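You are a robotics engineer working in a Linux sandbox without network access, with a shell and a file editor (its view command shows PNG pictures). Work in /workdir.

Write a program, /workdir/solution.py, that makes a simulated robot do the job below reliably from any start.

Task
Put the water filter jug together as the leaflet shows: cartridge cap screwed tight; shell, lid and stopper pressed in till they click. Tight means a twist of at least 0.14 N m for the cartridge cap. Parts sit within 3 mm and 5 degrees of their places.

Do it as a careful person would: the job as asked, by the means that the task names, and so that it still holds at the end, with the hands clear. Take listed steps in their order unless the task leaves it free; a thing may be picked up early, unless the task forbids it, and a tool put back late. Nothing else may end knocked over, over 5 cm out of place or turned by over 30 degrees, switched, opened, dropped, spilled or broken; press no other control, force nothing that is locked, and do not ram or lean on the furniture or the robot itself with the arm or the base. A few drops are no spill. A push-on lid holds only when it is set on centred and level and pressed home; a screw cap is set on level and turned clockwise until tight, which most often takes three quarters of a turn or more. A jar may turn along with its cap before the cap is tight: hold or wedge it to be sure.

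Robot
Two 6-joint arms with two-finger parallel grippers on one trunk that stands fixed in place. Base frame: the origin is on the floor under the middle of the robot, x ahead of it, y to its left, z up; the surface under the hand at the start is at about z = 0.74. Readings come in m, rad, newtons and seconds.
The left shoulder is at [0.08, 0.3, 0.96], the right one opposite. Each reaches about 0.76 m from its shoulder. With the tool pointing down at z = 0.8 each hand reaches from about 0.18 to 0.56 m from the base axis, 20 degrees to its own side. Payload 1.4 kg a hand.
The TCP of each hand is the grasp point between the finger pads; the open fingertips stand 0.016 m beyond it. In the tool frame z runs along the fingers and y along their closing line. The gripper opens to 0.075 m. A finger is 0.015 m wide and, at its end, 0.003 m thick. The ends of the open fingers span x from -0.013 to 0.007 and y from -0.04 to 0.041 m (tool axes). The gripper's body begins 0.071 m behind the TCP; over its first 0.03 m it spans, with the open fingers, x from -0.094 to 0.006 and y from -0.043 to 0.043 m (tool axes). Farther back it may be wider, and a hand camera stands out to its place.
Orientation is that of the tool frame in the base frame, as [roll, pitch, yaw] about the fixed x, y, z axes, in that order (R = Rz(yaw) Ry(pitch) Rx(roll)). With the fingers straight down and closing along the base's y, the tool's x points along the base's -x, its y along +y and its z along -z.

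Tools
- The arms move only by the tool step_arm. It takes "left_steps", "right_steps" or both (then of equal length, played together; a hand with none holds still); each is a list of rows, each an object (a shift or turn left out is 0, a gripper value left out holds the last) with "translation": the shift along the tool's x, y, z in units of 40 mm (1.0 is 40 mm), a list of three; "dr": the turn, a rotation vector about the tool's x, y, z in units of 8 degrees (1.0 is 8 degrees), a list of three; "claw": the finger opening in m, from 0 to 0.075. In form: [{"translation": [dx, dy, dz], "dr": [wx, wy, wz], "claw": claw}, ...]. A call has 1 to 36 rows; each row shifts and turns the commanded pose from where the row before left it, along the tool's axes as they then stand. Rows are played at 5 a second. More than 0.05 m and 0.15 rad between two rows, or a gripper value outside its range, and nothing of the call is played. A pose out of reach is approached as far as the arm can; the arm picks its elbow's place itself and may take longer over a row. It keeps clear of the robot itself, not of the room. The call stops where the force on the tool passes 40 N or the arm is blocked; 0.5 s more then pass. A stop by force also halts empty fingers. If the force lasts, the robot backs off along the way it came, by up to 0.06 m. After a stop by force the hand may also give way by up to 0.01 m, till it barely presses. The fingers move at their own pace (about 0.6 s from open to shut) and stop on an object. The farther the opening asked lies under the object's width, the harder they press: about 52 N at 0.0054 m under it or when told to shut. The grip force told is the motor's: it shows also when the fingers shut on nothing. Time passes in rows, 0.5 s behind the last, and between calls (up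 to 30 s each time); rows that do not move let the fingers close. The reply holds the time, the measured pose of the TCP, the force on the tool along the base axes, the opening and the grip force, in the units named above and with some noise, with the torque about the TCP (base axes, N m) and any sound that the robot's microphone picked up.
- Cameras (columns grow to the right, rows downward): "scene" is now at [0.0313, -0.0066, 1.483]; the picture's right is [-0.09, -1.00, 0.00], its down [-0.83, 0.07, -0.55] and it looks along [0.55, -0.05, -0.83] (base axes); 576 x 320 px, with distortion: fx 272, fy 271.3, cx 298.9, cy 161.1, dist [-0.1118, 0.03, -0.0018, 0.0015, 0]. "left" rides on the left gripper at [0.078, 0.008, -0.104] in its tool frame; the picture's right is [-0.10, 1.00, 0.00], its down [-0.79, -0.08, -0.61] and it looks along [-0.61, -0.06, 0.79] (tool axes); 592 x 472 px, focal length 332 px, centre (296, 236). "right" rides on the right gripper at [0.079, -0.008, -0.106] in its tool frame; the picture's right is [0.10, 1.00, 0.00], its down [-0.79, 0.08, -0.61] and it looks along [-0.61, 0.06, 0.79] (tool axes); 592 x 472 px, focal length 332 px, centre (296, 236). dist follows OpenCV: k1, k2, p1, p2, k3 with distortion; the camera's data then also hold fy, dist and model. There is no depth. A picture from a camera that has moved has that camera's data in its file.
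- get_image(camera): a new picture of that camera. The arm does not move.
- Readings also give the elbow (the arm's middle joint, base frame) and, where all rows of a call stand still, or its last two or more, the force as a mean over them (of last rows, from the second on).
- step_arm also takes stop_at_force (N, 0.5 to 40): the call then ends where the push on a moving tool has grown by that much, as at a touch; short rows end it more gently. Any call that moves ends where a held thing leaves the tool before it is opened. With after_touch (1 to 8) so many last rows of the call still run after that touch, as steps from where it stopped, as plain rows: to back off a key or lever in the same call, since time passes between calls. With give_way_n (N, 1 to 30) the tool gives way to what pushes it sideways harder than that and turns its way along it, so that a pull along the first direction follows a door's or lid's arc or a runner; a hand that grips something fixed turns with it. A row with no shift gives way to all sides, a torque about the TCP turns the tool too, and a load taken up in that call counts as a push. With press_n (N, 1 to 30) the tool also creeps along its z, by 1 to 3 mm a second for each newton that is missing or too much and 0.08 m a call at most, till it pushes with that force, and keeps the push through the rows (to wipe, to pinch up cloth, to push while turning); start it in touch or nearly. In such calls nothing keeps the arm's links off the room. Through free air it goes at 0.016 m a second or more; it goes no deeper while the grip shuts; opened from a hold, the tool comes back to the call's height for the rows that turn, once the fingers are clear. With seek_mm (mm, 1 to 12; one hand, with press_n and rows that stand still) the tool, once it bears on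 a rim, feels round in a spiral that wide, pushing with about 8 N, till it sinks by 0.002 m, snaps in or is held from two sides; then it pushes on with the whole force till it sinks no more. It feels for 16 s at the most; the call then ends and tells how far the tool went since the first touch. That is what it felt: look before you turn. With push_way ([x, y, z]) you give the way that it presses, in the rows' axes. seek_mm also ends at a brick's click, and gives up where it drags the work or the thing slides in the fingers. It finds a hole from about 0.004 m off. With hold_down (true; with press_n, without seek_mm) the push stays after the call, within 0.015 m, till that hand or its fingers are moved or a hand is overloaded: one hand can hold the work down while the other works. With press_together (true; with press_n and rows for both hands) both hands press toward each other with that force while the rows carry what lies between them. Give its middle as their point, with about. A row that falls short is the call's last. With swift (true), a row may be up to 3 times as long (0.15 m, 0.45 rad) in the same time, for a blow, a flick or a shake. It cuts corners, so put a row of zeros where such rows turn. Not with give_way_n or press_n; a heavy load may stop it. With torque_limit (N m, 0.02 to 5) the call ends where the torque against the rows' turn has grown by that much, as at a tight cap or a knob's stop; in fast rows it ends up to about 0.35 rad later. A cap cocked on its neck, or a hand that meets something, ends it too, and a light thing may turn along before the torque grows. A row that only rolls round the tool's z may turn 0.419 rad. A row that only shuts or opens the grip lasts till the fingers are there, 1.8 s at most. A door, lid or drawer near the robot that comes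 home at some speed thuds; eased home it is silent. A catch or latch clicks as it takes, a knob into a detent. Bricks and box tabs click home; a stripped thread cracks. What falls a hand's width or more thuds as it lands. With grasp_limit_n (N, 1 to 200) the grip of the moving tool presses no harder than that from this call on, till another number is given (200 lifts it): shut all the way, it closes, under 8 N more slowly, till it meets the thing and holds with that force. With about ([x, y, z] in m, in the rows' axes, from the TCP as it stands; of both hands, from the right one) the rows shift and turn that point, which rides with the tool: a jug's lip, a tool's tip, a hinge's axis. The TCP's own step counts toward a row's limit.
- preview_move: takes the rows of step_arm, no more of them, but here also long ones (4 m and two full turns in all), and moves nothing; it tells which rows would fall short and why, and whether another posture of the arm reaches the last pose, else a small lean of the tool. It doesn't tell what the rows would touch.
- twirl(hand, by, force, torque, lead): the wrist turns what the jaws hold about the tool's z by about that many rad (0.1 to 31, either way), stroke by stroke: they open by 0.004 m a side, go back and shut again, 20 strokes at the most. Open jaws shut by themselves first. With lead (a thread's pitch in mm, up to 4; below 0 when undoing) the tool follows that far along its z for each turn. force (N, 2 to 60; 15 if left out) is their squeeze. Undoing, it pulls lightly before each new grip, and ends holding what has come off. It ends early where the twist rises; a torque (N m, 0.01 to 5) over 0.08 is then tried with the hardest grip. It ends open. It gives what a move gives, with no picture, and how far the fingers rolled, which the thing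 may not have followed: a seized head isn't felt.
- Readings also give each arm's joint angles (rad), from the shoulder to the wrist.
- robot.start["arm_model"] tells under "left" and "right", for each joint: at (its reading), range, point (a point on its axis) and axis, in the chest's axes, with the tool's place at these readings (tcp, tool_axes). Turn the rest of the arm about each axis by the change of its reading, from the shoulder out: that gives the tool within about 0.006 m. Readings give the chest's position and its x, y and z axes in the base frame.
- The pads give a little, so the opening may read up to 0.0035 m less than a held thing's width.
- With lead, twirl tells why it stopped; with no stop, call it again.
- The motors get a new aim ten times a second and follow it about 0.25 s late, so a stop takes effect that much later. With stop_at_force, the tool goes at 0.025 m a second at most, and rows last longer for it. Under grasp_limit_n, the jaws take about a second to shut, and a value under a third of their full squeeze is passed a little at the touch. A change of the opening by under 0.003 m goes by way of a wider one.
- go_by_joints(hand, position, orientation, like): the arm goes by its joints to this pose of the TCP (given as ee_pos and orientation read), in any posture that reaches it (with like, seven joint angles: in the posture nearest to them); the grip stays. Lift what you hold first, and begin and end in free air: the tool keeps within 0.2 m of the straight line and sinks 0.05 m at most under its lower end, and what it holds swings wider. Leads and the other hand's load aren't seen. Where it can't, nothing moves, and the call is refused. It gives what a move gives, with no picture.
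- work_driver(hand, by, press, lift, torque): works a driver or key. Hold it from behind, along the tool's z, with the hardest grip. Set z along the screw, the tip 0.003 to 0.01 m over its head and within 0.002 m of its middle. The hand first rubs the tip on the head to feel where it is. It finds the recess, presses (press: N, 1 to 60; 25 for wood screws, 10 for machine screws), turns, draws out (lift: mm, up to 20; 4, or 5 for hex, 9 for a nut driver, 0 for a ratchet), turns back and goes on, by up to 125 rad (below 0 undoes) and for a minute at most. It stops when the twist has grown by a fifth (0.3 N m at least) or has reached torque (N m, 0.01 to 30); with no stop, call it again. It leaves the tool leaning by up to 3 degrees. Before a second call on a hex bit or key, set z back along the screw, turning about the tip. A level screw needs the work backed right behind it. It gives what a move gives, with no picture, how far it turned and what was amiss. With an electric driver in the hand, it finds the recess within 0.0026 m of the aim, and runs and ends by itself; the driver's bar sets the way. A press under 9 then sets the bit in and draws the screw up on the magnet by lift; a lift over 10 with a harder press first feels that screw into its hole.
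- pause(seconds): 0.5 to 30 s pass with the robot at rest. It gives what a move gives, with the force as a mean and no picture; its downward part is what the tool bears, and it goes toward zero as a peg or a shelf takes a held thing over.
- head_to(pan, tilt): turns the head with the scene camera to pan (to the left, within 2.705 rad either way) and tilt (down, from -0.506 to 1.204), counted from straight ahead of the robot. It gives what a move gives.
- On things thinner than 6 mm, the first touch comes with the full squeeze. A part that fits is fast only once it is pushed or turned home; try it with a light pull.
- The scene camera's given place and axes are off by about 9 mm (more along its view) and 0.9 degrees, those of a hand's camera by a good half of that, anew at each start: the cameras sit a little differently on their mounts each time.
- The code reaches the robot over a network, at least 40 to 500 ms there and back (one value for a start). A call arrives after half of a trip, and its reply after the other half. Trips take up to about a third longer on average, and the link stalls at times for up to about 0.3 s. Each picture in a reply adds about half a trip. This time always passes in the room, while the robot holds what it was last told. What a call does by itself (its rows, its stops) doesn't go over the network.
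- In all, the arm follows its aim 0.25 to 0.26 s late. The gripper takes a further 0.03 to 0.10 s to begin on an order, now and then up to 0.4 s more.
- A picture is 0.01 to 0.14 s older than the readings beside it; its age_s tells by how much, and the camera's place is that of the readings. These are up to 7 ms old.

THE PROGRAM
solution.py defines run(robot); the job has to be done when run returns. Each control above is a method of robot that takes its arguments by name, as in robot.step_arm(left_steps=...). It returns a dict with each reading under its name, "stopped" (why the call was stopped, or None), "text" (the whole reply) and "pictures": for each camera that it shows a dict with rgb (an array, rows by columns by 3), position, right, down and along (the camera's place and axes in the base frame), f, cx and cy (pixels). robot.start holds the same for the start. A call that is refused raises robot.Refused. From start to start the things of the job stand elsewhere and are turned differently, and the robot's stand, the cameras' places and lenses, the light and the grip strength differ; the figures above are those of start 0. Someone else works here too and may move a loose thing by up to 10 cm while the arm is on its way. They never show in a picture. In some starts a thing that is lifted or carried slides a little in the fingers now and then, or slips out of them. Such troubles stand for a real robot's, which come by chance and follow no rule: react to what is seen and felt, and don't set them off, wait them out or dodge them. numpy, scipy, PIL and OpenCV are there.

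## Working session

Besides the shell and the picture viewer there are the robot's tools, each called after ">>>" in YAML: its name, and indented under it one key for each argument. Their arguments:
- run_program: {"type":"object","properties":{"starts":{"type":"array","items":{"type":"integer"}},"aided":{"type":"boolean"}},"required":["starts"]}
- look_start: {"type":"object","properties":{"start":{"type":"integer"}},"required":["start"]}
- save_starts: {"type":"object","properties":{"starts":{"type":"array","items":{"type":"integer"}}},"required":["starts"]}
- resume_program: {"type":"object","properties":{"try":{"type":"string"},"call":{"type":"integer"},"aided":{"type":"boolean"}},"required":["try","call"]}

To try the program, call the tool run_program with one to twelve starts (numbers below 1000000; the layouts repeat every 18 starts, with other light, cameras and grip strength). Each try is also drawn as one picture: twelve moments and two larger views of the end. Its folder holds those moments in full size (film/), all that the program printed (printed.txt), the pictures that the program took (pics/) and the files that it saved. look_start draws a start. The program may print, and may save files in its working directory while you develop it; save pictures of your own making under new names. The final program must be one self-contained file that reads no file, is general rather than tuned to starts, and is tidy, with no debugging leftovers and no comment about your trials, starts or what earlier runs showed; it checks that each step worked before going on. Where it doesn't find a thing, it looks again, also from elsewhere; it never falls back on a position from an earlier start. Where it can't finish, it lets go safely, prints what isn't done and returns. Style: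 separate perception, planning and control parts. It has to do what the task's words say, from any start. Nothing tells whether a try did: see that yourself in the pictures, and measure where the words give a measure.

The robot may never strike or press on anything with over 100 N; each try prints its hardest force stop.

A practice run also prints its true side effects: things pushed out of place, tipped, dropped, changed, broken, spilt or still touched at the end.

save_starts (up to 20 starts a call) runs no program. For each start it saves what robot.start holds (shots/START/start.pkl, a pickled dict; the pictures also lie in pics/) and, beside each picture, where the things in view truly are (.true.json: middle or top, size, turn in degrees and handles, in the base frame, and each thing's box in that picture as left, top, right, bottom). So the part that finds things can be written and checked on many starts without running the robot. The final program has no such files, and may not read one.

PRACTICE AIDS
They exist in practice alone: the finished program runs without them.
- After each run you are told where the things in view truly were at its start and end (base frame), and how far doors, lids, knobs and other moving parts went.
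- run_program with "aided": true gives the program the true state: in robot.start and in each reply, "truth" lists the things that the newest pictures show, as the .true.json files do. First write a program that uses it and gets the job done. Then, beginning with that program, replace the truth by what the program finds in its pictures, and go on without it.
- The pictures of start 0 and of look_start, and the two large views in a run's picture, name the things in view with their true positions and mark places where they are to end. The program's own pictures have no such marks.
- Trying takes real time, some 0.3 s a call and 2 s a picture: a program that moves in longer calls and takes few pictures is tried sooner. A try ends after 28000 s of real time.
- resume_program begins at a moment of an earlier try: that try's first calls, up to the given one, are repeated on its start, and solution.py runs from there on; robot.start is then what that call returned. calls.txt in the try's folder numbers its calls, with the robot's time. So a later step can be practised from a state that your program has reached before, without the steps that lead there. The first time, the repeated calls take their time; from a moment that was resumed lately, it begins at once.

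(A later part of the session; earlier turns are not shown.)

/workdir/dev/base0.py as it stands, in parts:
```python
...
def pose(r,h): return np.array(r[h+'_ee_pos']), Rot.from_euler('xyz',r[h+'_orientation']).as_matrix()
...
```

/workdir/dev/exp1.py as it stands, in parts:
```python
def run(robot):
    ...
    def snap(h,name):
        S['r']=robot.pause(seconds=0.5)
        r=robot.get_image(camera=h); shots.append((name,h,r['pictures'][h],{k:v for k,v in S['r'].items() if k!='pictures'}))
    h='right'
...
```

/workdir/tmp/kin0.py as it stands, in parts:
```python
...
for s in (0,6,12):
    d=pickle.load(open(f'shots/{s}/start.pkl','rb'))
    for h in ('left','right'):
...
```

>>> run_program:
  starts: [0,18,36]
  aided: true

```text
start 0: the program ran to its end; ended at 141 s after 109 calls; force stops 0; side effects: none; picture: runs/004_start0/film.png
truly, at the start (base frame, m): filter tank middle [0.462, 0.239, 0.792], turned 175.0 degrees; carbon block middle [0.373, -0.276, 0.771], turned 171.0 degrees; filter screen middle [0.58, -0.069, 0.75], turned 124.0 degrees; cartridge shell middle [0.598, 0.028, 0.777], turned 41.0 degrees; cartridge cap middle [0.363, -0.081, 0.769], turned 75.0 degrees; tank lid middle [0.499, 0.416, 0.77], turned -107.0 degrees; filler stopper middle [0.297, 0.349, 0.754], turned -112.0 degrees; filter jug middle [0.442, 0.065, 0.841], turned -90.0 degrees; filter board middle [0.442, 0.09, 0.748], turned -90.0 degrees; red napkin middle [0.703, 0.562, 0.775], its own corners [[0.661, 0.551, 0.753], [0.752, 0.497, 0.746], [0.83, 0.563, 0.763], [0.657, 0.668, 0.745]], 40% lying open
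truly, at the end (base frame, m): filter tank middle [0.462, 0.239, 0.792], turned 175.0 degrees; carbon block middle [0.373, -0.276, 0.771], turned 171.0 degrees; filter screen middle [0.58, -0.069, 0.75], turned 124.0 degrees; cartridge shell middle [0.598, 0.028, 0.777], turned 41.0 degrees; cartridge cap middle [0.363, -0.081, 0.769], turned 75.0 degrees; tank lid middle [0.499, 0.416, 0.77], turned -107.0 degrees; filler stopper middle [0.297, 0.349, 0.754], turned -112.0 degrees; filter jug middle [0.448, 0.072, 0.841], turned -84.0 degrees; filter board middle [0.442, 0.09, 0.748], turned -90.0 degrees
 -0.0069] [-0.6   1.18 -0.19] None [-2.3, -0.6, 0.4]
right [ 0.56 -0.03  0.82] err [ 0.0014 -0.0015  0.0059] [ 0.41 -0.93 -0.3 ] None [-7.0, -3.8, 1.2]
right [ 0.58 -0.01  0.86] err [0.0018 0.0002 0.0021] [-0.02 -0.17  0.14] None [5.3, 2.1, -0.3]
right [ 0.45 -0.15  0.9 ] err [-0.001   0.0009 -0.0036] [0.27 0.5  0.04] None [-1.2, -0.4, -1.7]
right [ 0.3  -0.05  0.9 ] err [-0.0028  0.0005  0.0004] [-0.39  0.49  0.18] None [4.2, 3.0, -0.4]
right [0.36 0.   0.98] err [0.     0.0003 0.0024] [ 0.48 -0.51 -0.22] None [-6.2, -4.0, -4.0]
right [ 0.3  -0.3   0.95] err [ 0.0047 -0.0004  0.0004] [-0.09  0.11 -0.09] None [-0.8, 0.0, -0.2]
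left [0.297 0.349 0.8  ] err [ 0.0006  0.0008 -0.0003] [-0.1 -0.5  0.2] None [-2.4, -1.0, 1.6]
left [0.285 0.347 0.79 ] err [-0.0008 -0.0001 -0.0003] [ 0.24  0.77 -0.11] None [4.3, 1.4, -1.3]
unreach [0.27  0.345 0.775] 10 40
left [0.27  0.345 0.775] err [0.0089 0.0009 0.0105] [-3.59 21.83  0.02] None [1.3, -0.3, -0.2]
left [0.3  0.35 0.85] err [-0.0011 -0.0003 -0.0005] [-0.08  0.02  0.07] None [-0.7, -2.4, 1.1]
left [0.42 0.4  0.8 ] err [ 0.0019 -0.0031  0.0044] [-0.06 -0.44 -0.82] None [-2.8, -0.7, 1.9]
left [0.48 0.41 0.84] err [-0.0021  0.0007  0.0003] [ 0.02 -0.42  0.19] None [-5.8, -1.6, -0.8]
left [0.52 0.42 0.88] err [ 0.0022  0.0025 -0.0008] [0.01 0.08 0.28] None [-7.6, -2.5, -1.7]
left [0.5  0.24 0.9 ] err [ 0.0024 -0.0026  0.0003] [-0.24 -0.26 -0.12] None [2.4, -0.5, 0.0]
left [0.44  0.245 0.89 ] err [-0.0019  0.0016 -0.0037] [0.2  0.79 0.03] None [4.8, -0.3, 0.4]
left [0.34 0.26 0.88] err [ 0.0022 -0.0006  0.0021] [ 0.05 -0.19  0.23] None [3.7, -0.3, 1.3]
left [0.34 0.26 0.82] err [0.0006 0.0016 0.0012] [-0.04 -0.39 -0.1 ] None [-1.1, 0.2, 2.2]
left [0.33 0.26 0.79] err [-0.0002 -0.0006  0.0015] [-0.02 -0.23 -0.27] None [0.7, 0.6, 4.0]
left [0.3  0.25 0.98] err [-0.0016  0.001  -0.0022] [0.06 0.06 0.63] None [0.1, 0.0, -0.9]
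left [0.44 0.09 0.99] err [ 0.0004 -0.0041  0.001 ] [-0.42 -0.33 -0.34] None [-6.3, 3.4, -2.9]
left [0.44 0.09 0.99] err [-0.0019 -0.0014 -0.0013] [ 0.22  0.56 -0.37] None [-6.4, 3.4, -3.6]
left [0.44 0.09 0.99] err [ 0.0005 -0.0001 -0.0022] [ 0.12  0.15 -0.11] None [-2.1, 1.5, -0.9]
left [0.44 0.09 0.99] err [ 0.0004  0.0008 -0.0022] [0.07 0.18 0.22] None [0.2, -0.6, -0.2]
left [0.44 0.09 0.99] err [ 0.0004 -0.0001  0.0022] [-0.02 -0.1   0.07] None [1.2, -0.6, 1.0]
left [0.3  0.3  0.95] err [ 0.0004 -0.0001  0.0012] [ 0.09 -0.11  0.21] None [3.2, -0.5, 0.4]
wall 1797978269.5695837 1797978471.9522955

start 18: the program ran to its end; ended at 97 s after 109 calls; force stops 0; side effects: none; picture: runs/004_start18/film.png
truly, at the start (base frame, m): filter tank middle [0.462, 0.239, 0.792], turned 175.0 degrees; carbon block middle [0.373, -0.276, 0.771], turned 171.0 degrees; filter screen middle [0.58, -0.069, 0.75], turned 124.0 degrees; cartridge shell middle [0.598, 0.028, 0.777], turned 41.0 degrees; cartridge cap middle [0.363, -0.081, 0.769], turned 75.0 degrees; tank lid middle [0.499, 0.416, 0.77], turned -107.0 degrees; filler stopper middle [0.297, 0.349, 0.754], turned -112.0 degrees; filter jug middle [0.442, 0.065, 0.841], turned -90.0 degrees; filter board middle [0.442, 0.09, 0.748], turned -90.0 degrees; red napkin middle [0.703, 0.562, 0.775], its own corners [[0.661, 0.551, 0.753], [0.752, 0.497, 0.746], [0.83, 0.563, 0.763], [0.657, 0.668, 0.745]], 40% lying open
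truly, at the end (base frame, m): filter tank middle [0.462, 0.239, 0.792], turned 175.0 degrees; carbon block middle [0.373, -0.276, 0.771], turned 171.0 degrees; filter screen middle [0.58, -0.069, 0.75], turned 124.0 degrees; cartridge shell middle [0.598, 0.028, 0.777], turned 41.0 degrees; cartridge cap middle [0.363, -0.081, 0.769], turned 75.0 degrees; tank lid middle [0.499, 0.416, 0.77], turned -107.0 degrees; filler stopper middle [0.297, 0.349, 0.754], turned -112.0 degrees; filter jug middle [0.446, 0.072, 0.841], turned -85.0 degrees; filter board middle [0.442, 0.09, 0.748], turned -90.0 degrees
0049] [-0.28  0.45  0.04] None [5.7, 3.1, -1.1]
right [ 0.56 -0.03  0.82] err [ 0.0016 -0.0039  0.0078] [ 0.43 -0.73 -0.37] None [-2.6, -0.3, 0.0]
right [ 0.58 -0.01  0.86] err [0.0013 0.0005 0.0009] [-0.23 -0.15  0.02] None [-7.1, -2.6, -0.6]
right [ 0.45 -0.15  0.9 ] err [ 0.0006  0.004  -0.0035] [0.39 0.74 0.47] None [2.6, 1.9, -0.2]
right [ 0.3  -0.05  0.9 ] err [ 0.     -0.0006  0.    ] [-0.66  0.22 -0.15] None [3.3, 2.8, 0.5]
right [0.36 0.   0.98] err [-0.0026 -0.0011  0.0023] [ 0.28 -0.71 -0.07] None [-5.7, -5.0, -3.3]
right [ 0.3  -0.3   0.95] err [ 0.0029  0.0011 -0.0019] [-0.02  0.4  -0.32] None [4.3, 0.3, 0.7]
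left [0.297 0.349 0.8  ] err [ 0.0005 -0.0014  0.0027] [-0.11 -0.45  0.09] None [-3.3, -1.3, 1.2]
left [0.285 0.347 0.79 ] err [ 0.0007  0.0006 -0.0019] [ 0.12  0.52 -0.08] None [3.2, 0.7, -1.1]
unreach [0.27  0.345 0.775] 10 40
left [0.27  0.345 0.775] err [0.0112 0.0022 0.0097] [-3.74 21.69  0.05] None [2.0, 0.2, -0.8]
left [0.3  0.35 0.85] err [-0.0001 -0.0002  0.0006] [-0.04 -0.21 -0.04] None [0.6, -0.1, -2.7]
left [0.42 0.4  0.8 ] err [-0.0004 -0.0035 -0.0001] [ 0.02 -0.   -0.63] None [1.5, 1.6, -1.0]
left [0.48 0.41 0.84] err [-0.0003  0.0011  0.002 ] [-0.04 -0.2   0.25] None [-6.2, -2.2, 1.0]
left [0.52 0.42 0.88] err [-0.0006  0.0005  0.0016] [ 0.16 -0.47  0.11] None [-3.5, -1.6, -0.6]
left [0.5  0.24 0.9 ] err [ 0.0028 -0.0012 -0.0019] [-0.26  0.03 -0.12] None [-3.1, 0.2, -0.8]
left [0.44  0.245 0.89 ] err [ 0.0006  0.0009 -0.0045] [ 0.15  0.79 -0.27] None [6.3, -0.6, -0.7]
left [0.34 0.26 0.88] err [-0.0007  0.0011  0.0015] [ 0.06 -0.13 -0.06] None [3.2, -0.3, 0.4]
left [0.34 0.26 0.82] err [0.0017 0.     0.002 ] [-0.3  -0.36  0.08] None [-0.6, 0.3, 2.9]
left [0.33 0.26 0.79] err [-0.0006 -0.0005 -0.0003] [-0.07  0.01 -0.17] None [-1.0, 1.3, 2.2]
left [0.3  0.25 0.98] err [-0.0013 -0.0011 -0.0026] [ 0.37 -0.11  0.64] None [-4.7, 0.3, -1.9]
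left [0.44 0.09 0.99] err [-0.0011  0.0003  0.0034] [-0.42 -0.33 -0.28] None [5.6, -4.6, 2.6]
left [0.44 0.09 0.99] err [ 0.0001 -0.0001  0.001 ] [-0.03 -0.23 -0.15] None [-6.0, 4.5, -3.6]
left [0.44 0.09 0.99] err [0.0011 0.0007 0.0013] [-0.02  0.03 -0.01] None [1.1, 0.0, 0.7]
left [0.44 0.09 0.99] err [-0.0007 -0.0001 -0.0041] [0.22 0.56 0.15] None [4.5, -2.7, 1.2]
left [0.44 0.09 0.99] err [-0.0007 -0.0004  0.0002] [-0.02 -0.1   0.24] None [1.5, -0.4, 0.8]
left [0.3  0.3  0.95] err [ 0.0032 -0.0006  0.0022] [-0.09 -0.4  -0.32] None [4.3, -1.1, 1.8]
wall 1797978265.5699735 1797978425.598505

start 36: the program ran to its end; ended at 98 s after 109 calls; force stops 0; side effects: none; picture: runs/004_start36/film.png
truly, at the start (base frame, m): filter tank middle [0.462, 0.239, 0.792], turned 175.0 degrees; carbon block middle [0.373, -0.276, 0.771], turned 171.0 degrees; filter screen middle [0.58, -0.069, 0.75], turned 124.0 degrees; cartridge shell middle [0.598, 0.028, 0.777], turned 41.0 degrees; cartridge cap middle [0.363, -0.081, 0.769], turned 75.0 degrees; tank lid middle [0.499, 0.416, 0.77], turned -107.0 degrees; filler stopper middle [0.297, 0.349, 0.754], turned -112.0 degrees; filter jug middle [0.442, 0.065, 0.841], turned -90.0 degrees; filter board middle [0.442, 0.09, 0.748], turned -90.0 degrees; red napkin middle [0.703, 0.562, 0.775], its own corners [[0.661, 0.551, 0.753], [0.752, 0.497, 0.746], [0.83, 0.563, 0.763], [0.657, 0.668, 0.745]], 40% lying open
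truly, at the end (base frame, m): filter tank middle [0.462, 0.239, 0.792], turned 175.0 degrees; carbon block middle [0.286, -0.333, 0.761], turned 105.0 degrees; filter screen middle [0.58, -0.069, 0.75], turned 124.0 degrees; cartridge shell middle [0.598, 0.028, 0.777], turned 41.0 degrees; cartridge cap middle [0.363, -0.081, 0.769], turned 75.0 degrees; tank lid middle [0.499, 0.416, 0.77], turned -107.0 degrees; filler stopper middle [0.297, 0.349, 0.754], turned -112.0 degrees; filter jug middle [0.446, 0.071, 0.841], turned -86.0 degrees; filter board middle [0.442, 0.09, 0.748], turned -90.0 degrees
001 -0.0063] [-0.71  0.88 -0.31] None [6.4, 3.7, -1.9]
right [ 0.56 -0.03  0.82] err [ 0.0009 -0.0015  0.005 ] [ 0.35 -1.   -0.89] None [-5.2, -1.7, 0.7]
right [ 0.58 -0.01  0.86] err [0.0015 0.0013 0.0006] [-0.37 -0.14  0.45] None [-4.0, -2.4, 0.8]
right [ 0.45 -0.15  0.9 ] err [-0.0006  0.0023 -0.0021] [0.64 0.28 0.47] None [7.0, 1.1, 0.4]
right [ 0.3  -0.05  0.9 ] err [-0.0008 -0.0016 -0.0005] [-0.32  0.56 -0.39] None [3.5, 1.9, 0.0]
right [0.36 0.   0.98] err [-0.0008  0.0032  0.0034] [-0.   -0.59  0.01] None [-5.6, -5.0, -3.7]
right [ 0.3  -0.3   0.95] err [ 0.0042 -0.0023  0.0009] [-0.21 -0.11  0.21] None [4.6, -0.5, 1.0]
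left [0.297 0.349 0.8  ] err [ 0.0024 -0.0021  0.0016] [ 0.12 -0.52  0.05] None [-0.1, -0.2, 1.0]
left [0.285 0.347 0.79 ] err [-0.0017  0.0011 -0.0017] [-0.09  1.    0.02] None [4.1, 1.3, -1.8]
unreach [0.27  0.345 0.775] 10 40
left [0.27  0.345 0.775] err [0.0089 0.0015 0.0095] [-4.02 22.63 -0.01] None [1.8, 1.4, -2.7]
left [0.3  0.35 0.85] err [-0.0001  0.0003 -0.0005] [ 0.08 -0.01 -0.24] None [1.3, -0.6, -3.2]
left [0.42 0.4  0.8 ] err [ 0.0014 -0.0025  0.0021] [ 0.05 -0.29 -0.43] None [-2.3, -0.2, 2.2]
left [0.48 0.41 0.84] err [0.0012 0.0021 0.0023] [ 0.1  -0.7   0.59] None [-1.5, -0.1, -1.5]
left [0.52 0.42 0.88] err [-0.0005  0.0031 -0.0024] [-0.02  0.43  0.34] None [-9.4, -2.8, -1.1]
left [0.5  0.24 0.9 ] err [0.     0.0015 0.0028] [-0.09  0.01 -0.29] None [8.1, -0.8, 1.1]
left [0.44  0.245 0.89 ] err [-0.0015 -0.0007 -0.0024] [-0.1   0.65 -0.18] None [5.8, -1.7, 0.6]
left [0.34 0.26 0.88] err [-0.0024  0.0002  0.0007] [ 0.17 -0.03  0.01] None [2.4, -0.1, 0.4]
left [0.34 0.26 0.82] err [ 0.0016 -0.0016  0.0016] [-0.33 -0.58  0.2 ] None [3.4, -2.3, -1.7]
left [0.33 0.26 0.79] err [-0.0003 -0.0008 -0.001 ] [-0.09 -0.16  0.11] None [-1.2, -1.4, 4.0]
left [0.3  0.25 0.98] err [-0.0002  0.003   0.0004] [0.12 0.03 0.42] None [-3.3, 1.2, -2.8]
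left [0.44 0.09 0.99] err [ 0.0006 -0.0025  0.0014] [-0.36 -0.23 -0.34] None [-6.0, 3.6, -3.0]
left [0.44 0.09 0.99] err [ 0.0002 -0.0009  0.0006] [ 0.18 -0.08 -0.24] None [-0.3, -0.2, 0.5]
left [0.44 0.09 0.99] err [ 0.0001  0.     -0.0018] [0.18 0.38 0.11] None [1.3, -0.9, 0.0]
left [0.44 0.09 0.99] err [-0.0001 -0.0003 -0.0015] [0.12 0.28 0.11] None [2.1, -0.6, 0.7]
left [0.44 0.09 0.99] err [-0.0009  0.0004 -0.0019] [0.12 0.15 0.12] None [0.0, -0.2, -0.2]
left [0.3  0.3  0.95] err [0.0029 0.0009 0.0004] [ 0.03 -0.17 -0.09] None [0.7, -0.5, 0.2]
wall 1797978268.8531344 1797978435.2716808
```

```bash
cd /workdir && head -21 runs/004_start0/printed.txt; cat > tmp/t.py <<'E'
import pickle,cv2,numpy as np
sh=pickle.load(open('runs/004_start0/shots.pkl','rb'))
ims=[]
for i,(n,h,p,r) in enumerate(sh):
    im=p['rgb'][::-1,::-1,::-1].copy(); cv2.putText(im,f'{i} {n}',(5,20),0,.7,(0,0,255),2); ims.append(im)
print(len(ims))
def grid(ims,c): 
    ims=ims+[ims[0]*0]*(-len(ims)%c); return np.vstack([np.hstack(ims[i:i+c]) for i in range(0,len(ims),c)])
cv2.imwrite('tmp/a.png',grid(ims[:12],3));cv2.imwrite('tmp/b.png',grid(ims[12:23]+ims[-1:],3))
E
python3 tmp/t.py
```

```text
0 0.9 [0.3991, -0.2999, 0.8836] [0.003, 0.473, 0.0, 1.625, 1.04, 1.576, -0.002] [-0.2, -0.5, 0.5]
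0 2.0 [0.3991, -0.2999, 0.8836] [0.003, 0.473, 0.0, 1.625, 1.04, 1.576, -0.002] [0.2, 1.2, 1.0]
0 3.1 [0.3991, -0.2999, 0.8836] [0.003, 0.473, 0.0, 1.625, 1.04, 1.576, -0.002] [-0.2, 0.2, -0.4]
0.025 4.2 [0.3989, -0.2992, 0.8836] [0.005, 0.473, 0.0, 1.625, 1.042, 1.576, -0.002] [0.6, 0.3, -0.4]
0.025 5.3 [0.3982, -0.2986, 0.8835] [0.007, 0.471, 0.0, 1.627, 1.042, 1.576, 0.0] [1.3, -0.6, -0.4]
0.025 6.5 [0.397, -0.2981, 0.8847] [0.009, 0.464, 0.0, 1.634, 1.04, 1.576, 0.002] [5.0, -0.8, 1.7]
0.025 7.6 [0.396, -0.2973, 0.8863] [0.01, 0.459, 0.0, 1.634, 1.045, 1.576, 0.005] [1.6, 0.1, 0.5]
0.025 8.7 [0.3946, -0.2965, 0.8862] [0.014, 0.456, 0.0, 1.639, 1.045, 1.576, 0.007] [0.5, 0.1, -0.4]
0.025 9.8 [0.3947, -0.2948, 0.8871] [0.017, 0.452, 0.0, 1.639, 1.047, 1.576, 0.01] [1.4, -0.2, 0.4]
0 10.9 [0.3947, -0.2948, 0.8871] [0.017, 0.452, 0.0, 1.639, 1.047, 1.576, 0.01] [1.2, -0.4, -0.1]
0 12.0 [0.3947, -0.2948, 0.8871] [0.017, 0.452, 0.0, 1.639, 1.047, 1.576, 0.01] [1.3, 0.0, -0.9]
-0.025 13.2 [0.3948, -0.2951, 0.887] [0.016, 0.452, 0.0, 1.639, 1.045, 1.576, 0.01] [0.8, 0.4, 0.3]
-0.025 14.3 [0.3946, -0.2958, 0.8872] [0.014, 0.452, 0.0, 1.639, 1.047, 1.576, 0.01] [-1.1, 0.2, -1.0]
-0.025 15.4 [0.3951, -0.2964, 0.8872] [0.012, 0.454, 0.0, 1.639, 1.045, 1.576, 0.009] [-1.7, -0.7, -0.7]
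-0.025 16.5 [0.3968, -0.297, 0.8868] [0.01, 0.457, 0.0, 1.632, 1.045, 1.576, 0.007] [-1.6, 0.1, 0.0]
-0.025 17.6 [0.3967, -0.298, 0.8856] [0.009, 0.461, 0.0, 1.632, 1.044, 1.576, 0.005] [-2.2, -0.4, -0.4]
-0.025 18.7 [0.397, -0.2993, 0.8849] [0.005, 0.466, 0.0, 1.63, 1.045, 1.576, 0.0] [-5.5, -0.1, -1.0]
-0.025 19.8 [0.3981, -0.2994, 0.884] [0.005, 0.471, 0.0, 1.625, 1.044, 1.576, 0.0] [-1.7, 0.0, 0.9]
-0.025 20.9 [0.3992, -0.3007, 0.8828] [0.002, 0.476, 0.0, 1.621, 1.044, 1.576, -0.003] [-1.7, 0.7, 1.1]
0 22.0 [0.3992, -0.3007, 0.8829] [0.002, 0.476, 0.0, 1.621, 1.044, 1.576, -0.003] [-2.6, 0.2, -0.9]
0 23.1 [0.3993, -0.3008, 0.8829] [0.002, 0.476, 0.0, 1.621, 1.044, 1.576, -0.003] [-1.4, 0.5, -0.1]
27
```

View /workdir/tmp/a.png

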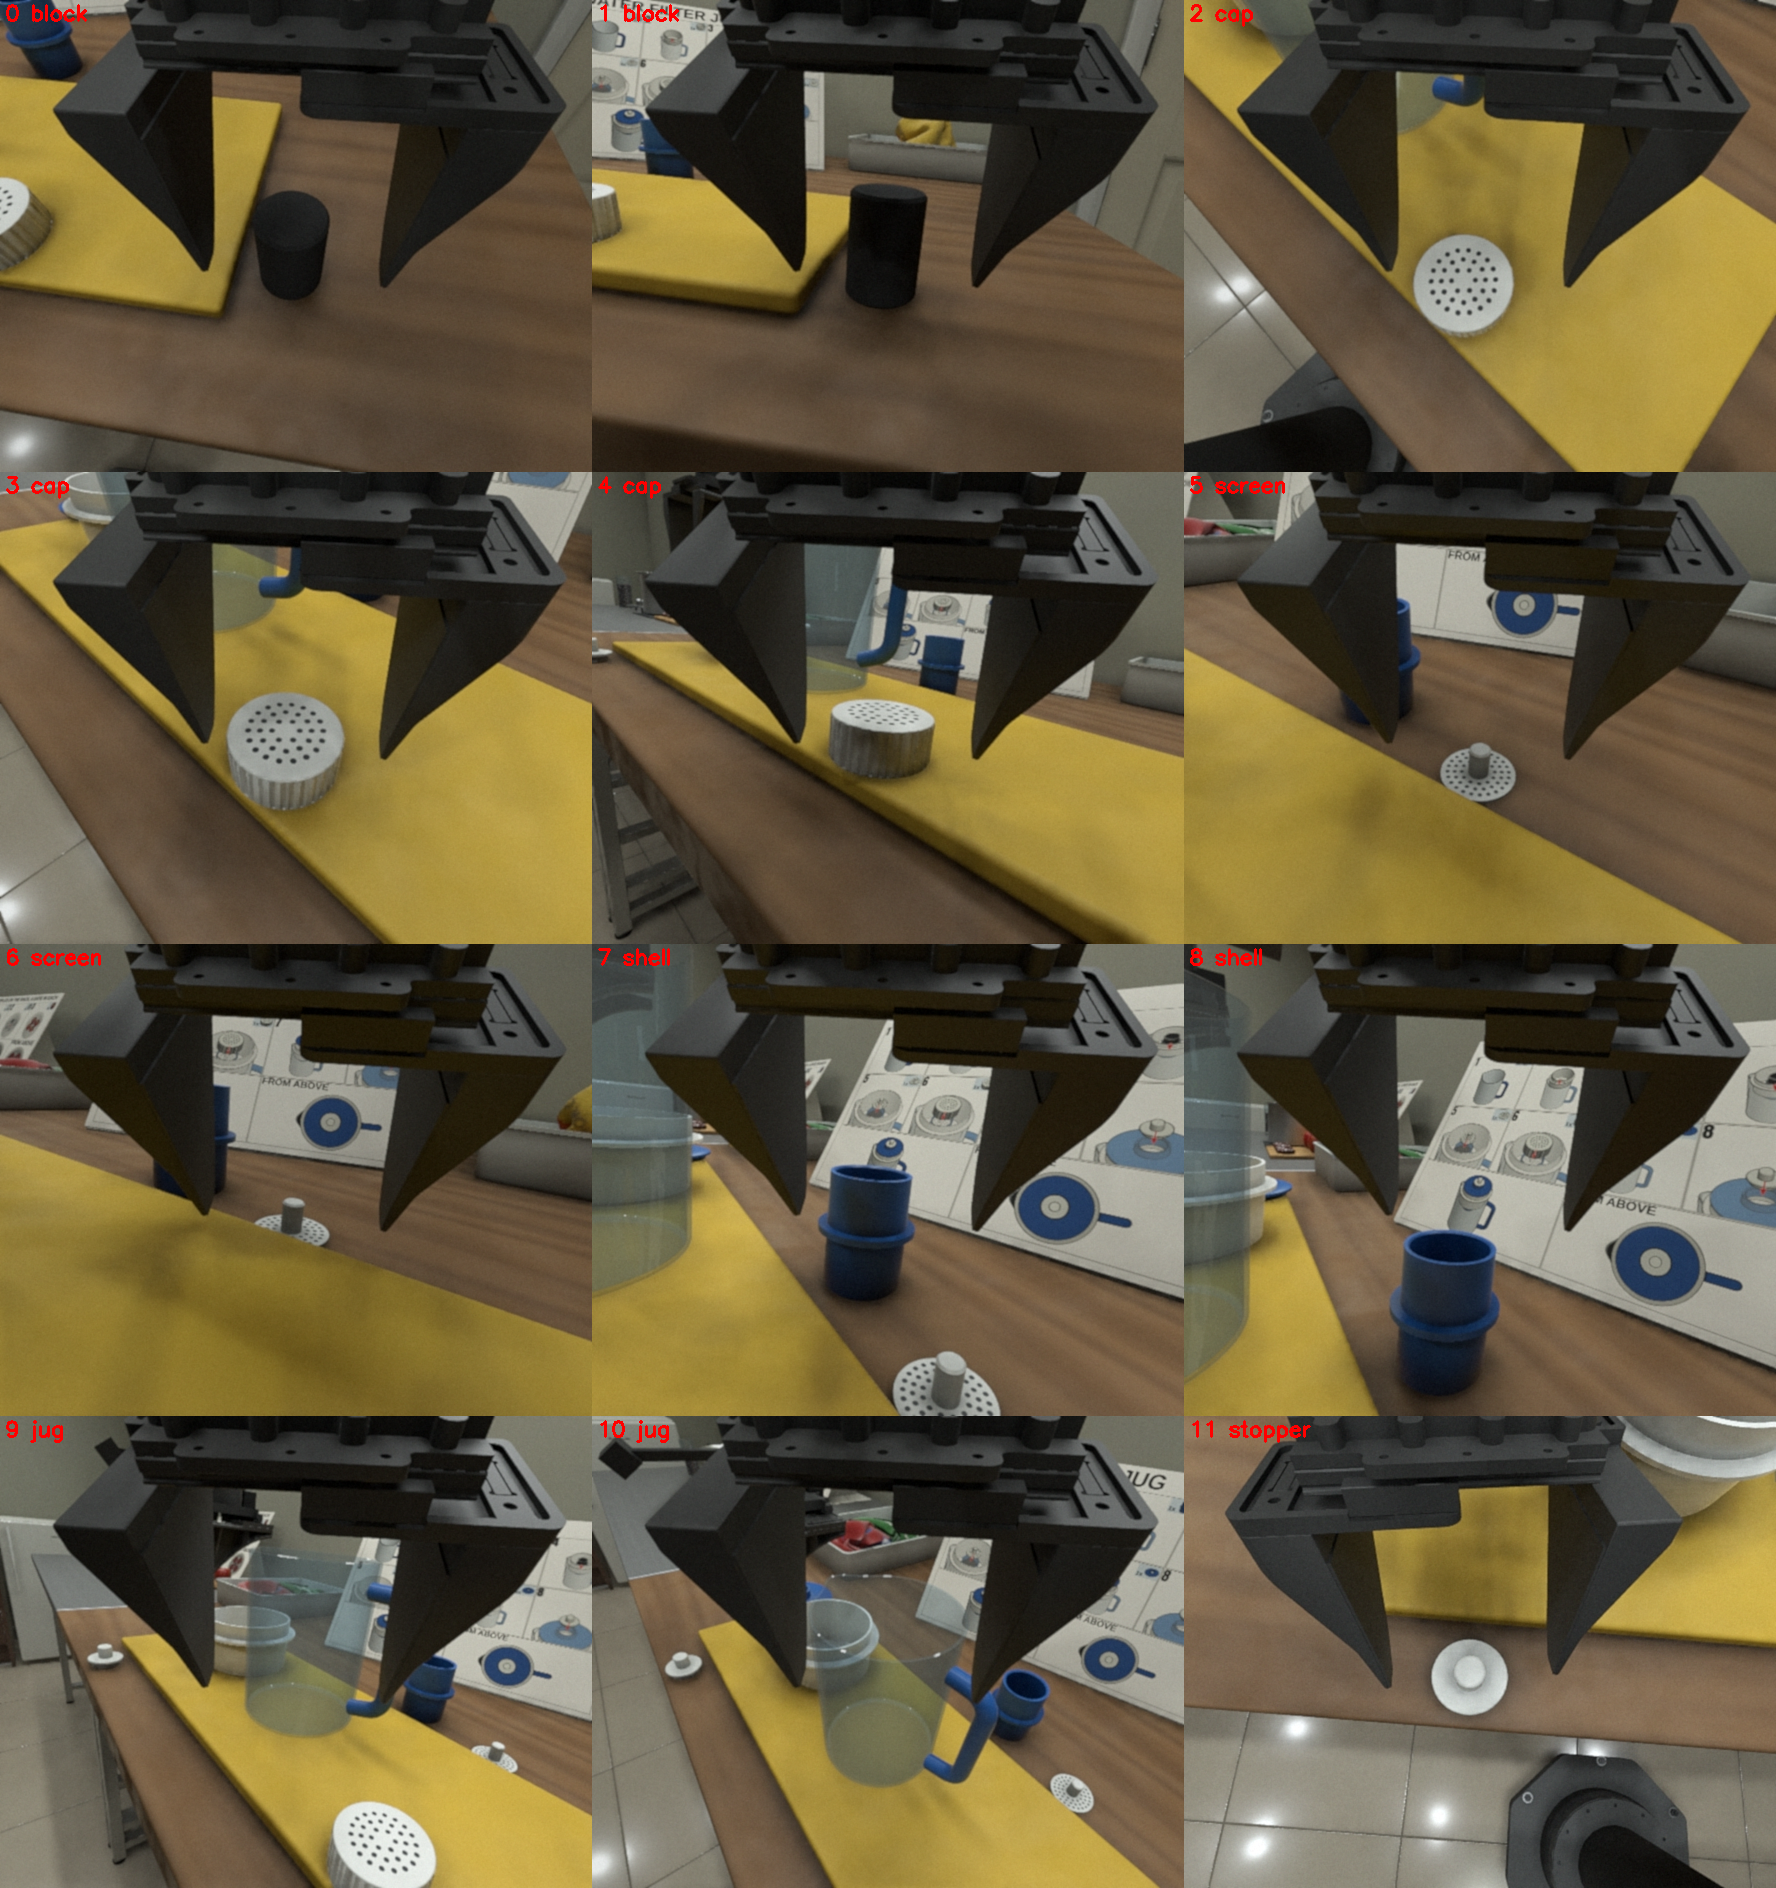

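View /workdir/tmp/b.png

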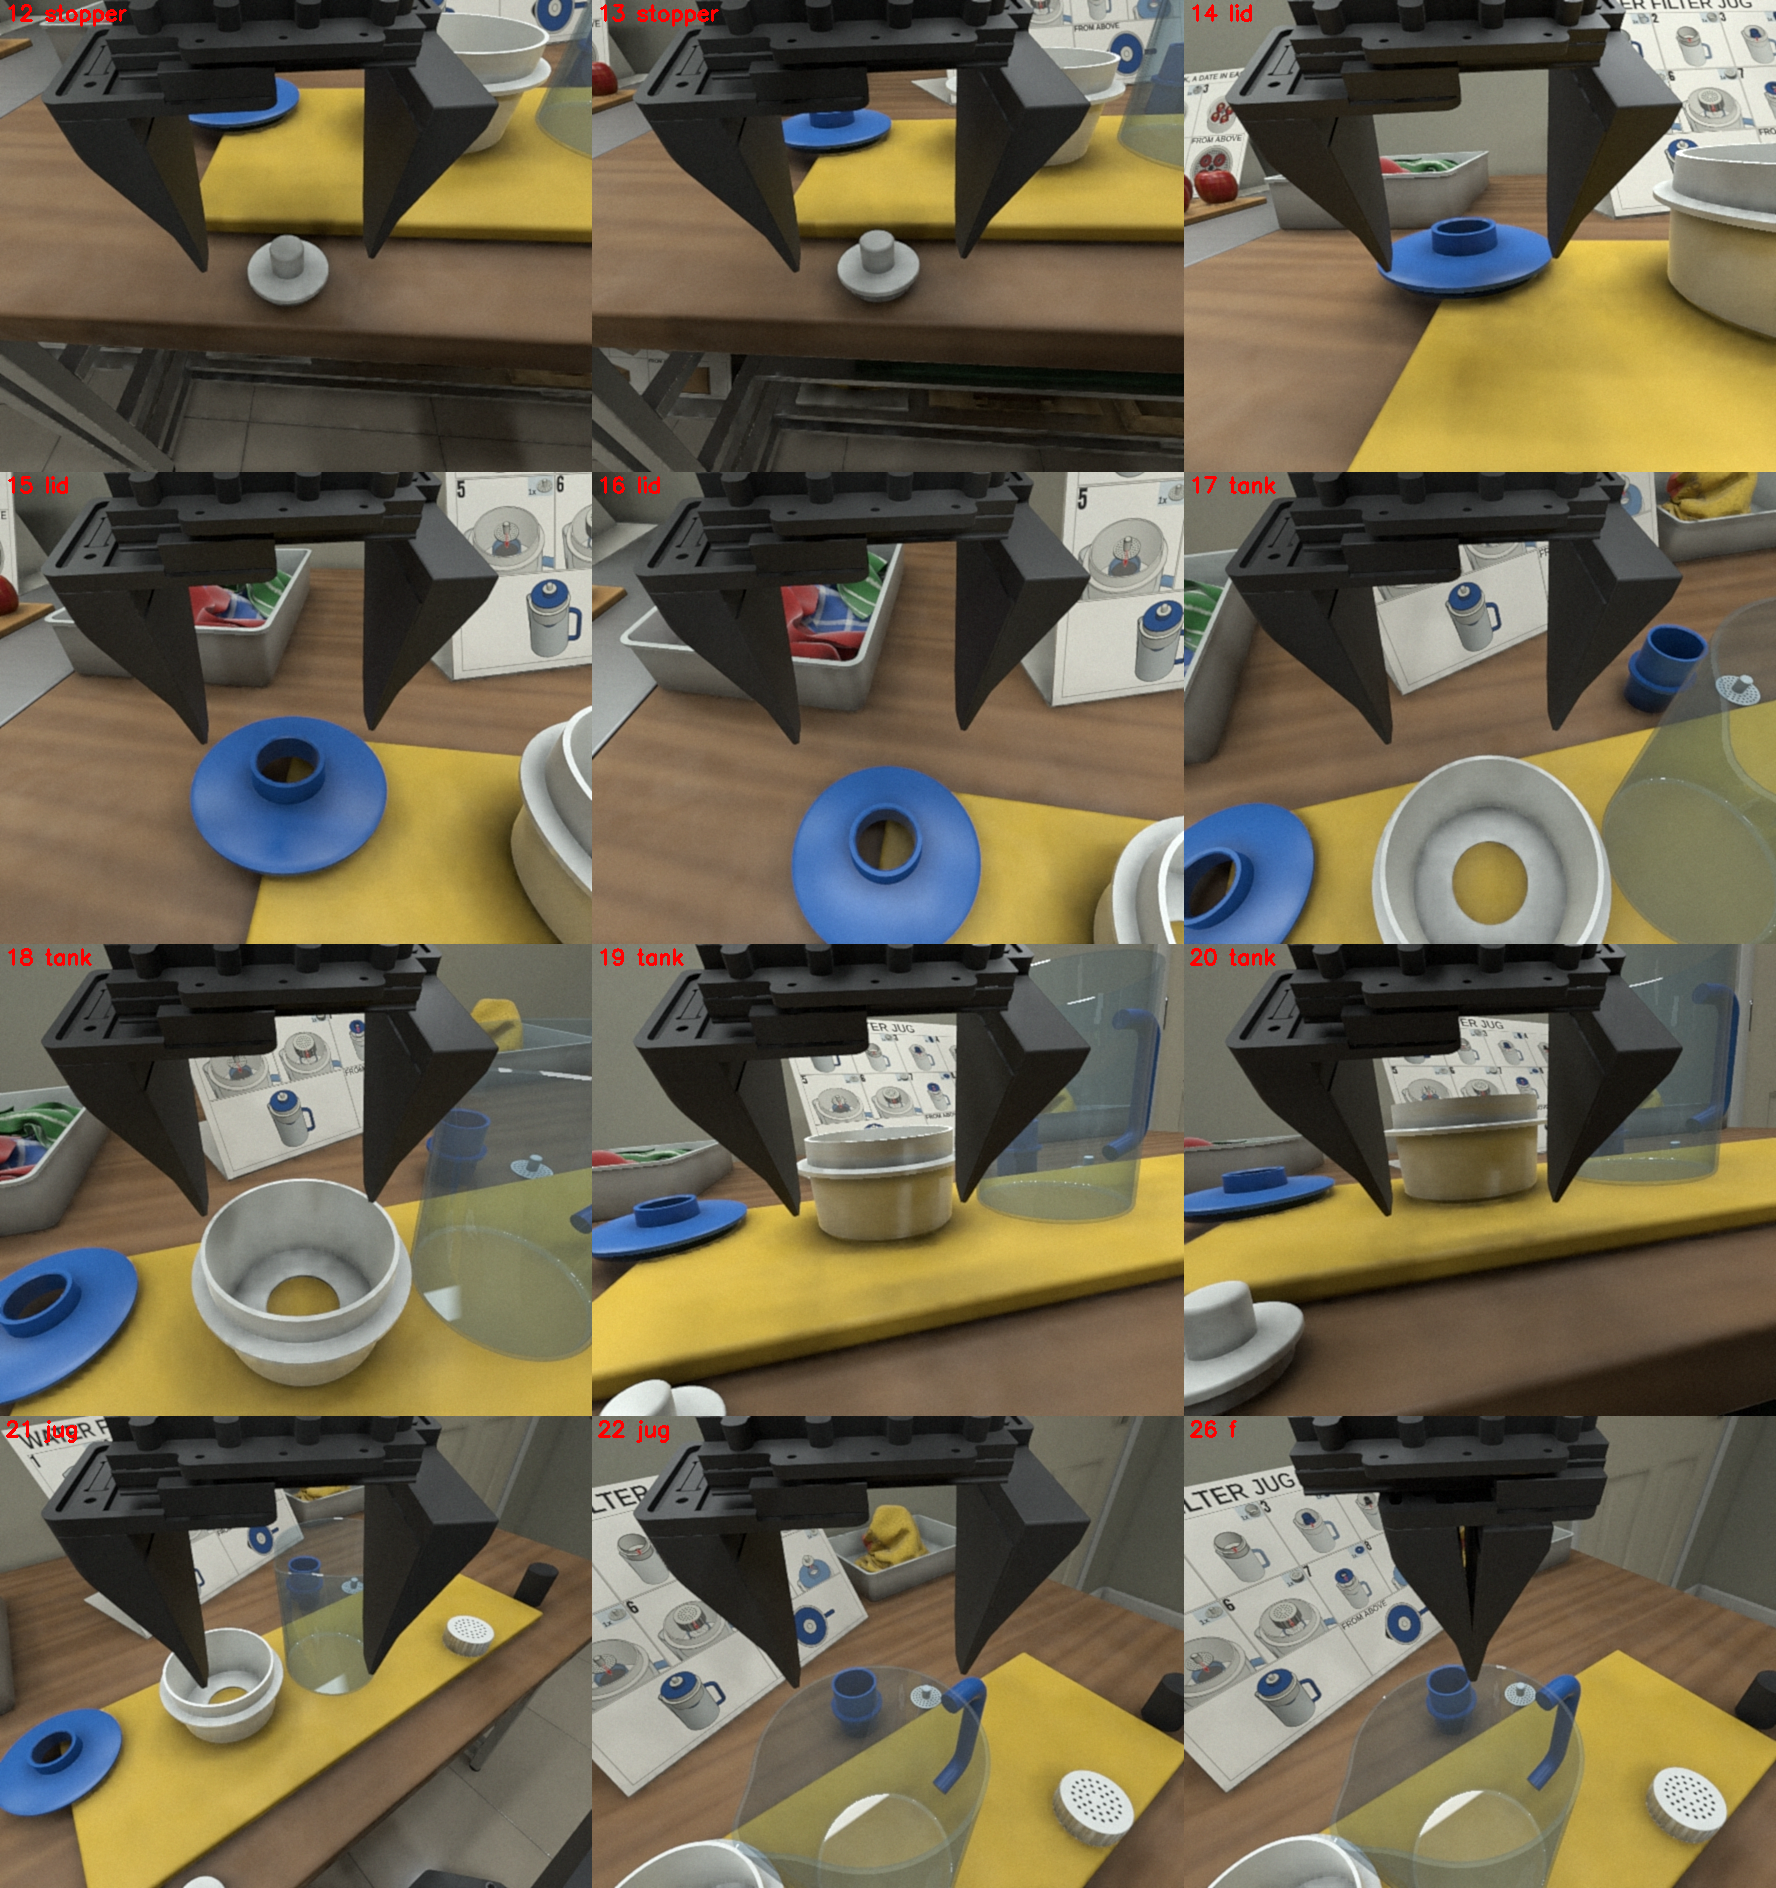

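```bash
cd /workdir && cat > tmp/t.py <<'E'
import pickle,cv2,numpy as np
sh=pickle.load(open('runs/004_start0/shots.pkl','rb'))
def crop(i,cx,cy,w):
    im=sh[i][2]['rgb'][::-1,::-1,::-1]
    im=cv2.getRectSubPix(np.ascontiguousarray(im),(w,w),(cx,cy))
    im=(255*(im/255.)**0.7).astype(np.uint8)
    return cv2.resize(im,(500,500),interpolation=cv2.INTER_CUBIC)
ims=[crop(7,275,288,160),crop(20,280,205,170),crop(14,282,260,190),crop(20,65,395,150),crop(7,355,430,120),crop(4,290,268,130)]
cv2.imwrite('tmp/a.png',np.vstack([np.hstack(ims[:3]),np.hstack(ims[3:])]))
E
python3 tmp/t.py
```

```text
(no output)
```

View /workdir/tmp/a.png

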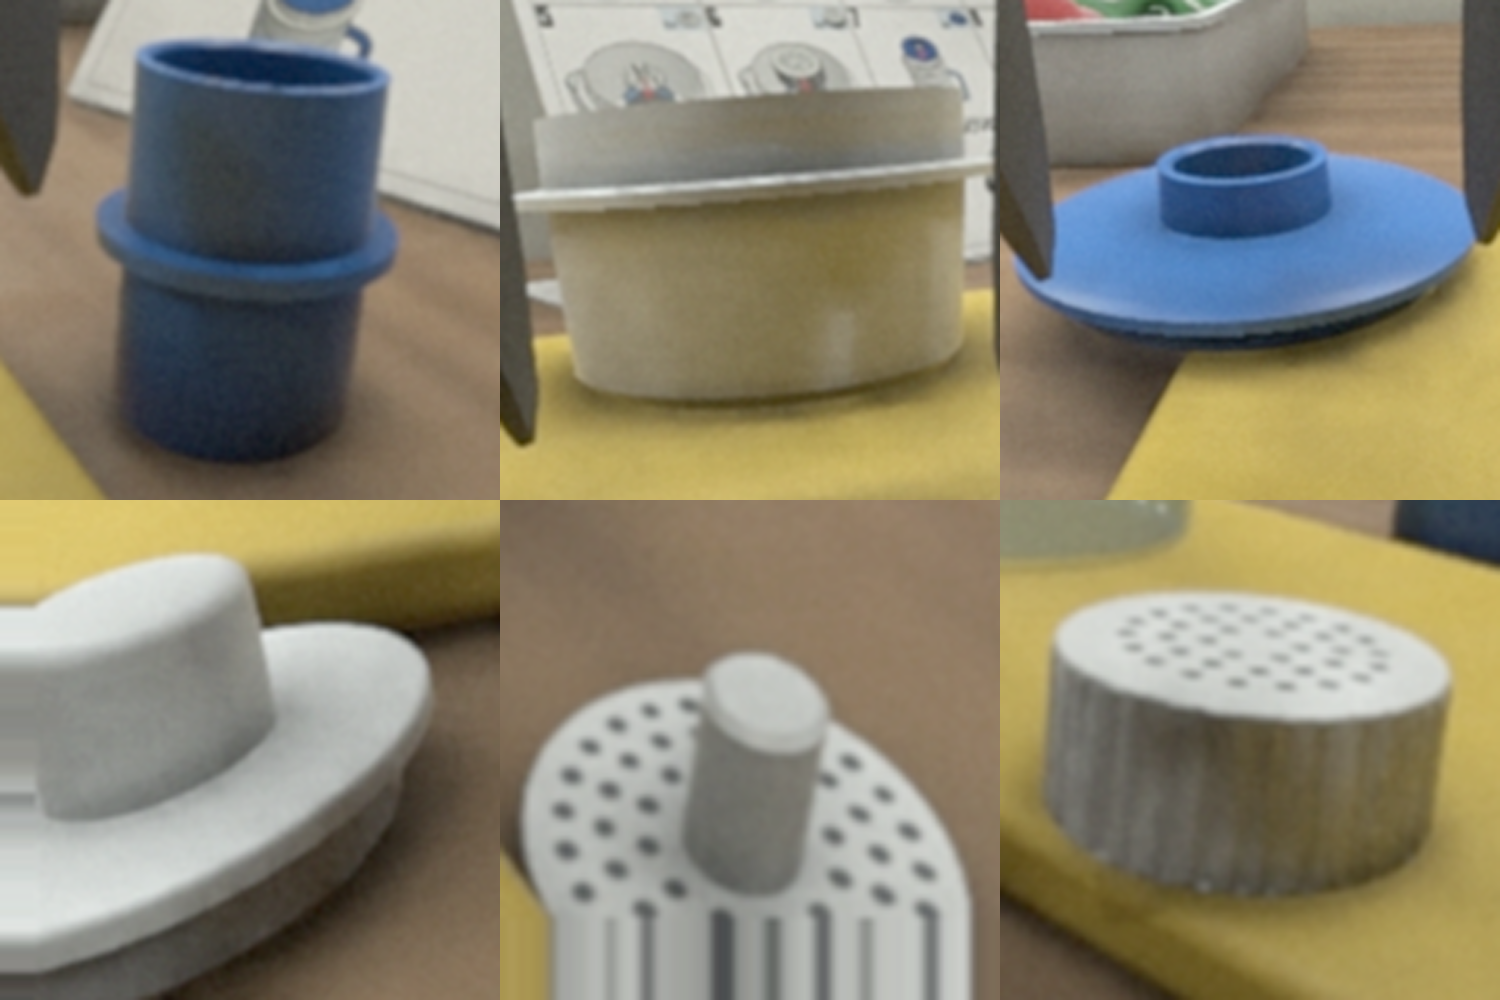

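```bash
cd /workdir && cat > tmp/t.py <<'E'
import pickle,cv2,numpy as np
sh=pickle.load(open('runs/004_start18/shots.pkl','rb'))
out=[]
for i in (22,25):
    im=sh[i][2]['rgb'][180:472,60:580,::-1]
    print(sh[i][3]['left_grip_width'])
    im=(255*(im/255.)**0.55).astype(np.uint8)
    im=cv2.resize(im,None,fx=3,fy=3,interpolation=cv2.INTER_CUBIC)
    for x in range(60,580,20):
        cv2.putText(im,str(x),((x-60)*3-10,12),0,.4,(0,0,255),1)
        for y in range(180,472,20): cv2.circle(im,((x-60)*3+1,(y-180)*3+1),1,(0,0,255),-1)
    for y in range(200,472,20): cv2.putText(im,str(y),(2,(y-180)*3+4),0,.4,(0,0,255),1)
    out.append(im)
cv2.imwrite('tmp/a.png',np.vstack(out))
exec(open('dev/base0.py').read())
np.set_printoptions(precision=4,suppress=True,linewidth=150)
for s in (0,1,2):
  d=pickle.load(open(f'shots/{s}/start.pkl','rb'))
  for h in SIDE:
    p,R=pose(d,h);c=d['pictures'][h]
    print(h,R.T@(c['position']-p),R.T@c['right'],R.T@c['down'],R.T@c['along'])
E
python3 tmp/t.py
```

```text
0.075
0.0199
left [ 0.0777  0.007  -0.1039] [-0.0964  0.9954  0.0005] [-0.7873 -0.0759 -0.6118] [-0.609  -0.0595  0.7909]
right [ 0.0795 -0.0075 -0.1056] [0.0969 0.9953 0.0008] [-0.787   0.0772 -0.6122] [-0.6093  0.0587  0.7907]
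left [ 0.079   0.0072 -0.1062] [-0.0997  0.995  -0.0009] [-0.7868 -0.0794 -0.612 ] [-0.609  -0.0603  0.7909]
right [ 0.0795 -0.0077 -0.106 ] [ 0.0959  0.9954 -0.0007] [-0.7869  0.0754 -0.6124] [-0.6095  0.0592  0.7906]
left [ 0.0788  0.0082 -0.1058] [-0.0974  0.9953  0.0008] [-0.7873 -0.0765 -0.612 ] [-0.609  -0.0603  0.7908]
right [ 0.0795 -0.008  -0.1059] [0.0979 0.9952 0.0002] [-0.7872  0.0775 -0.6117] [-0.6089  0.0598  0.791 ]
```

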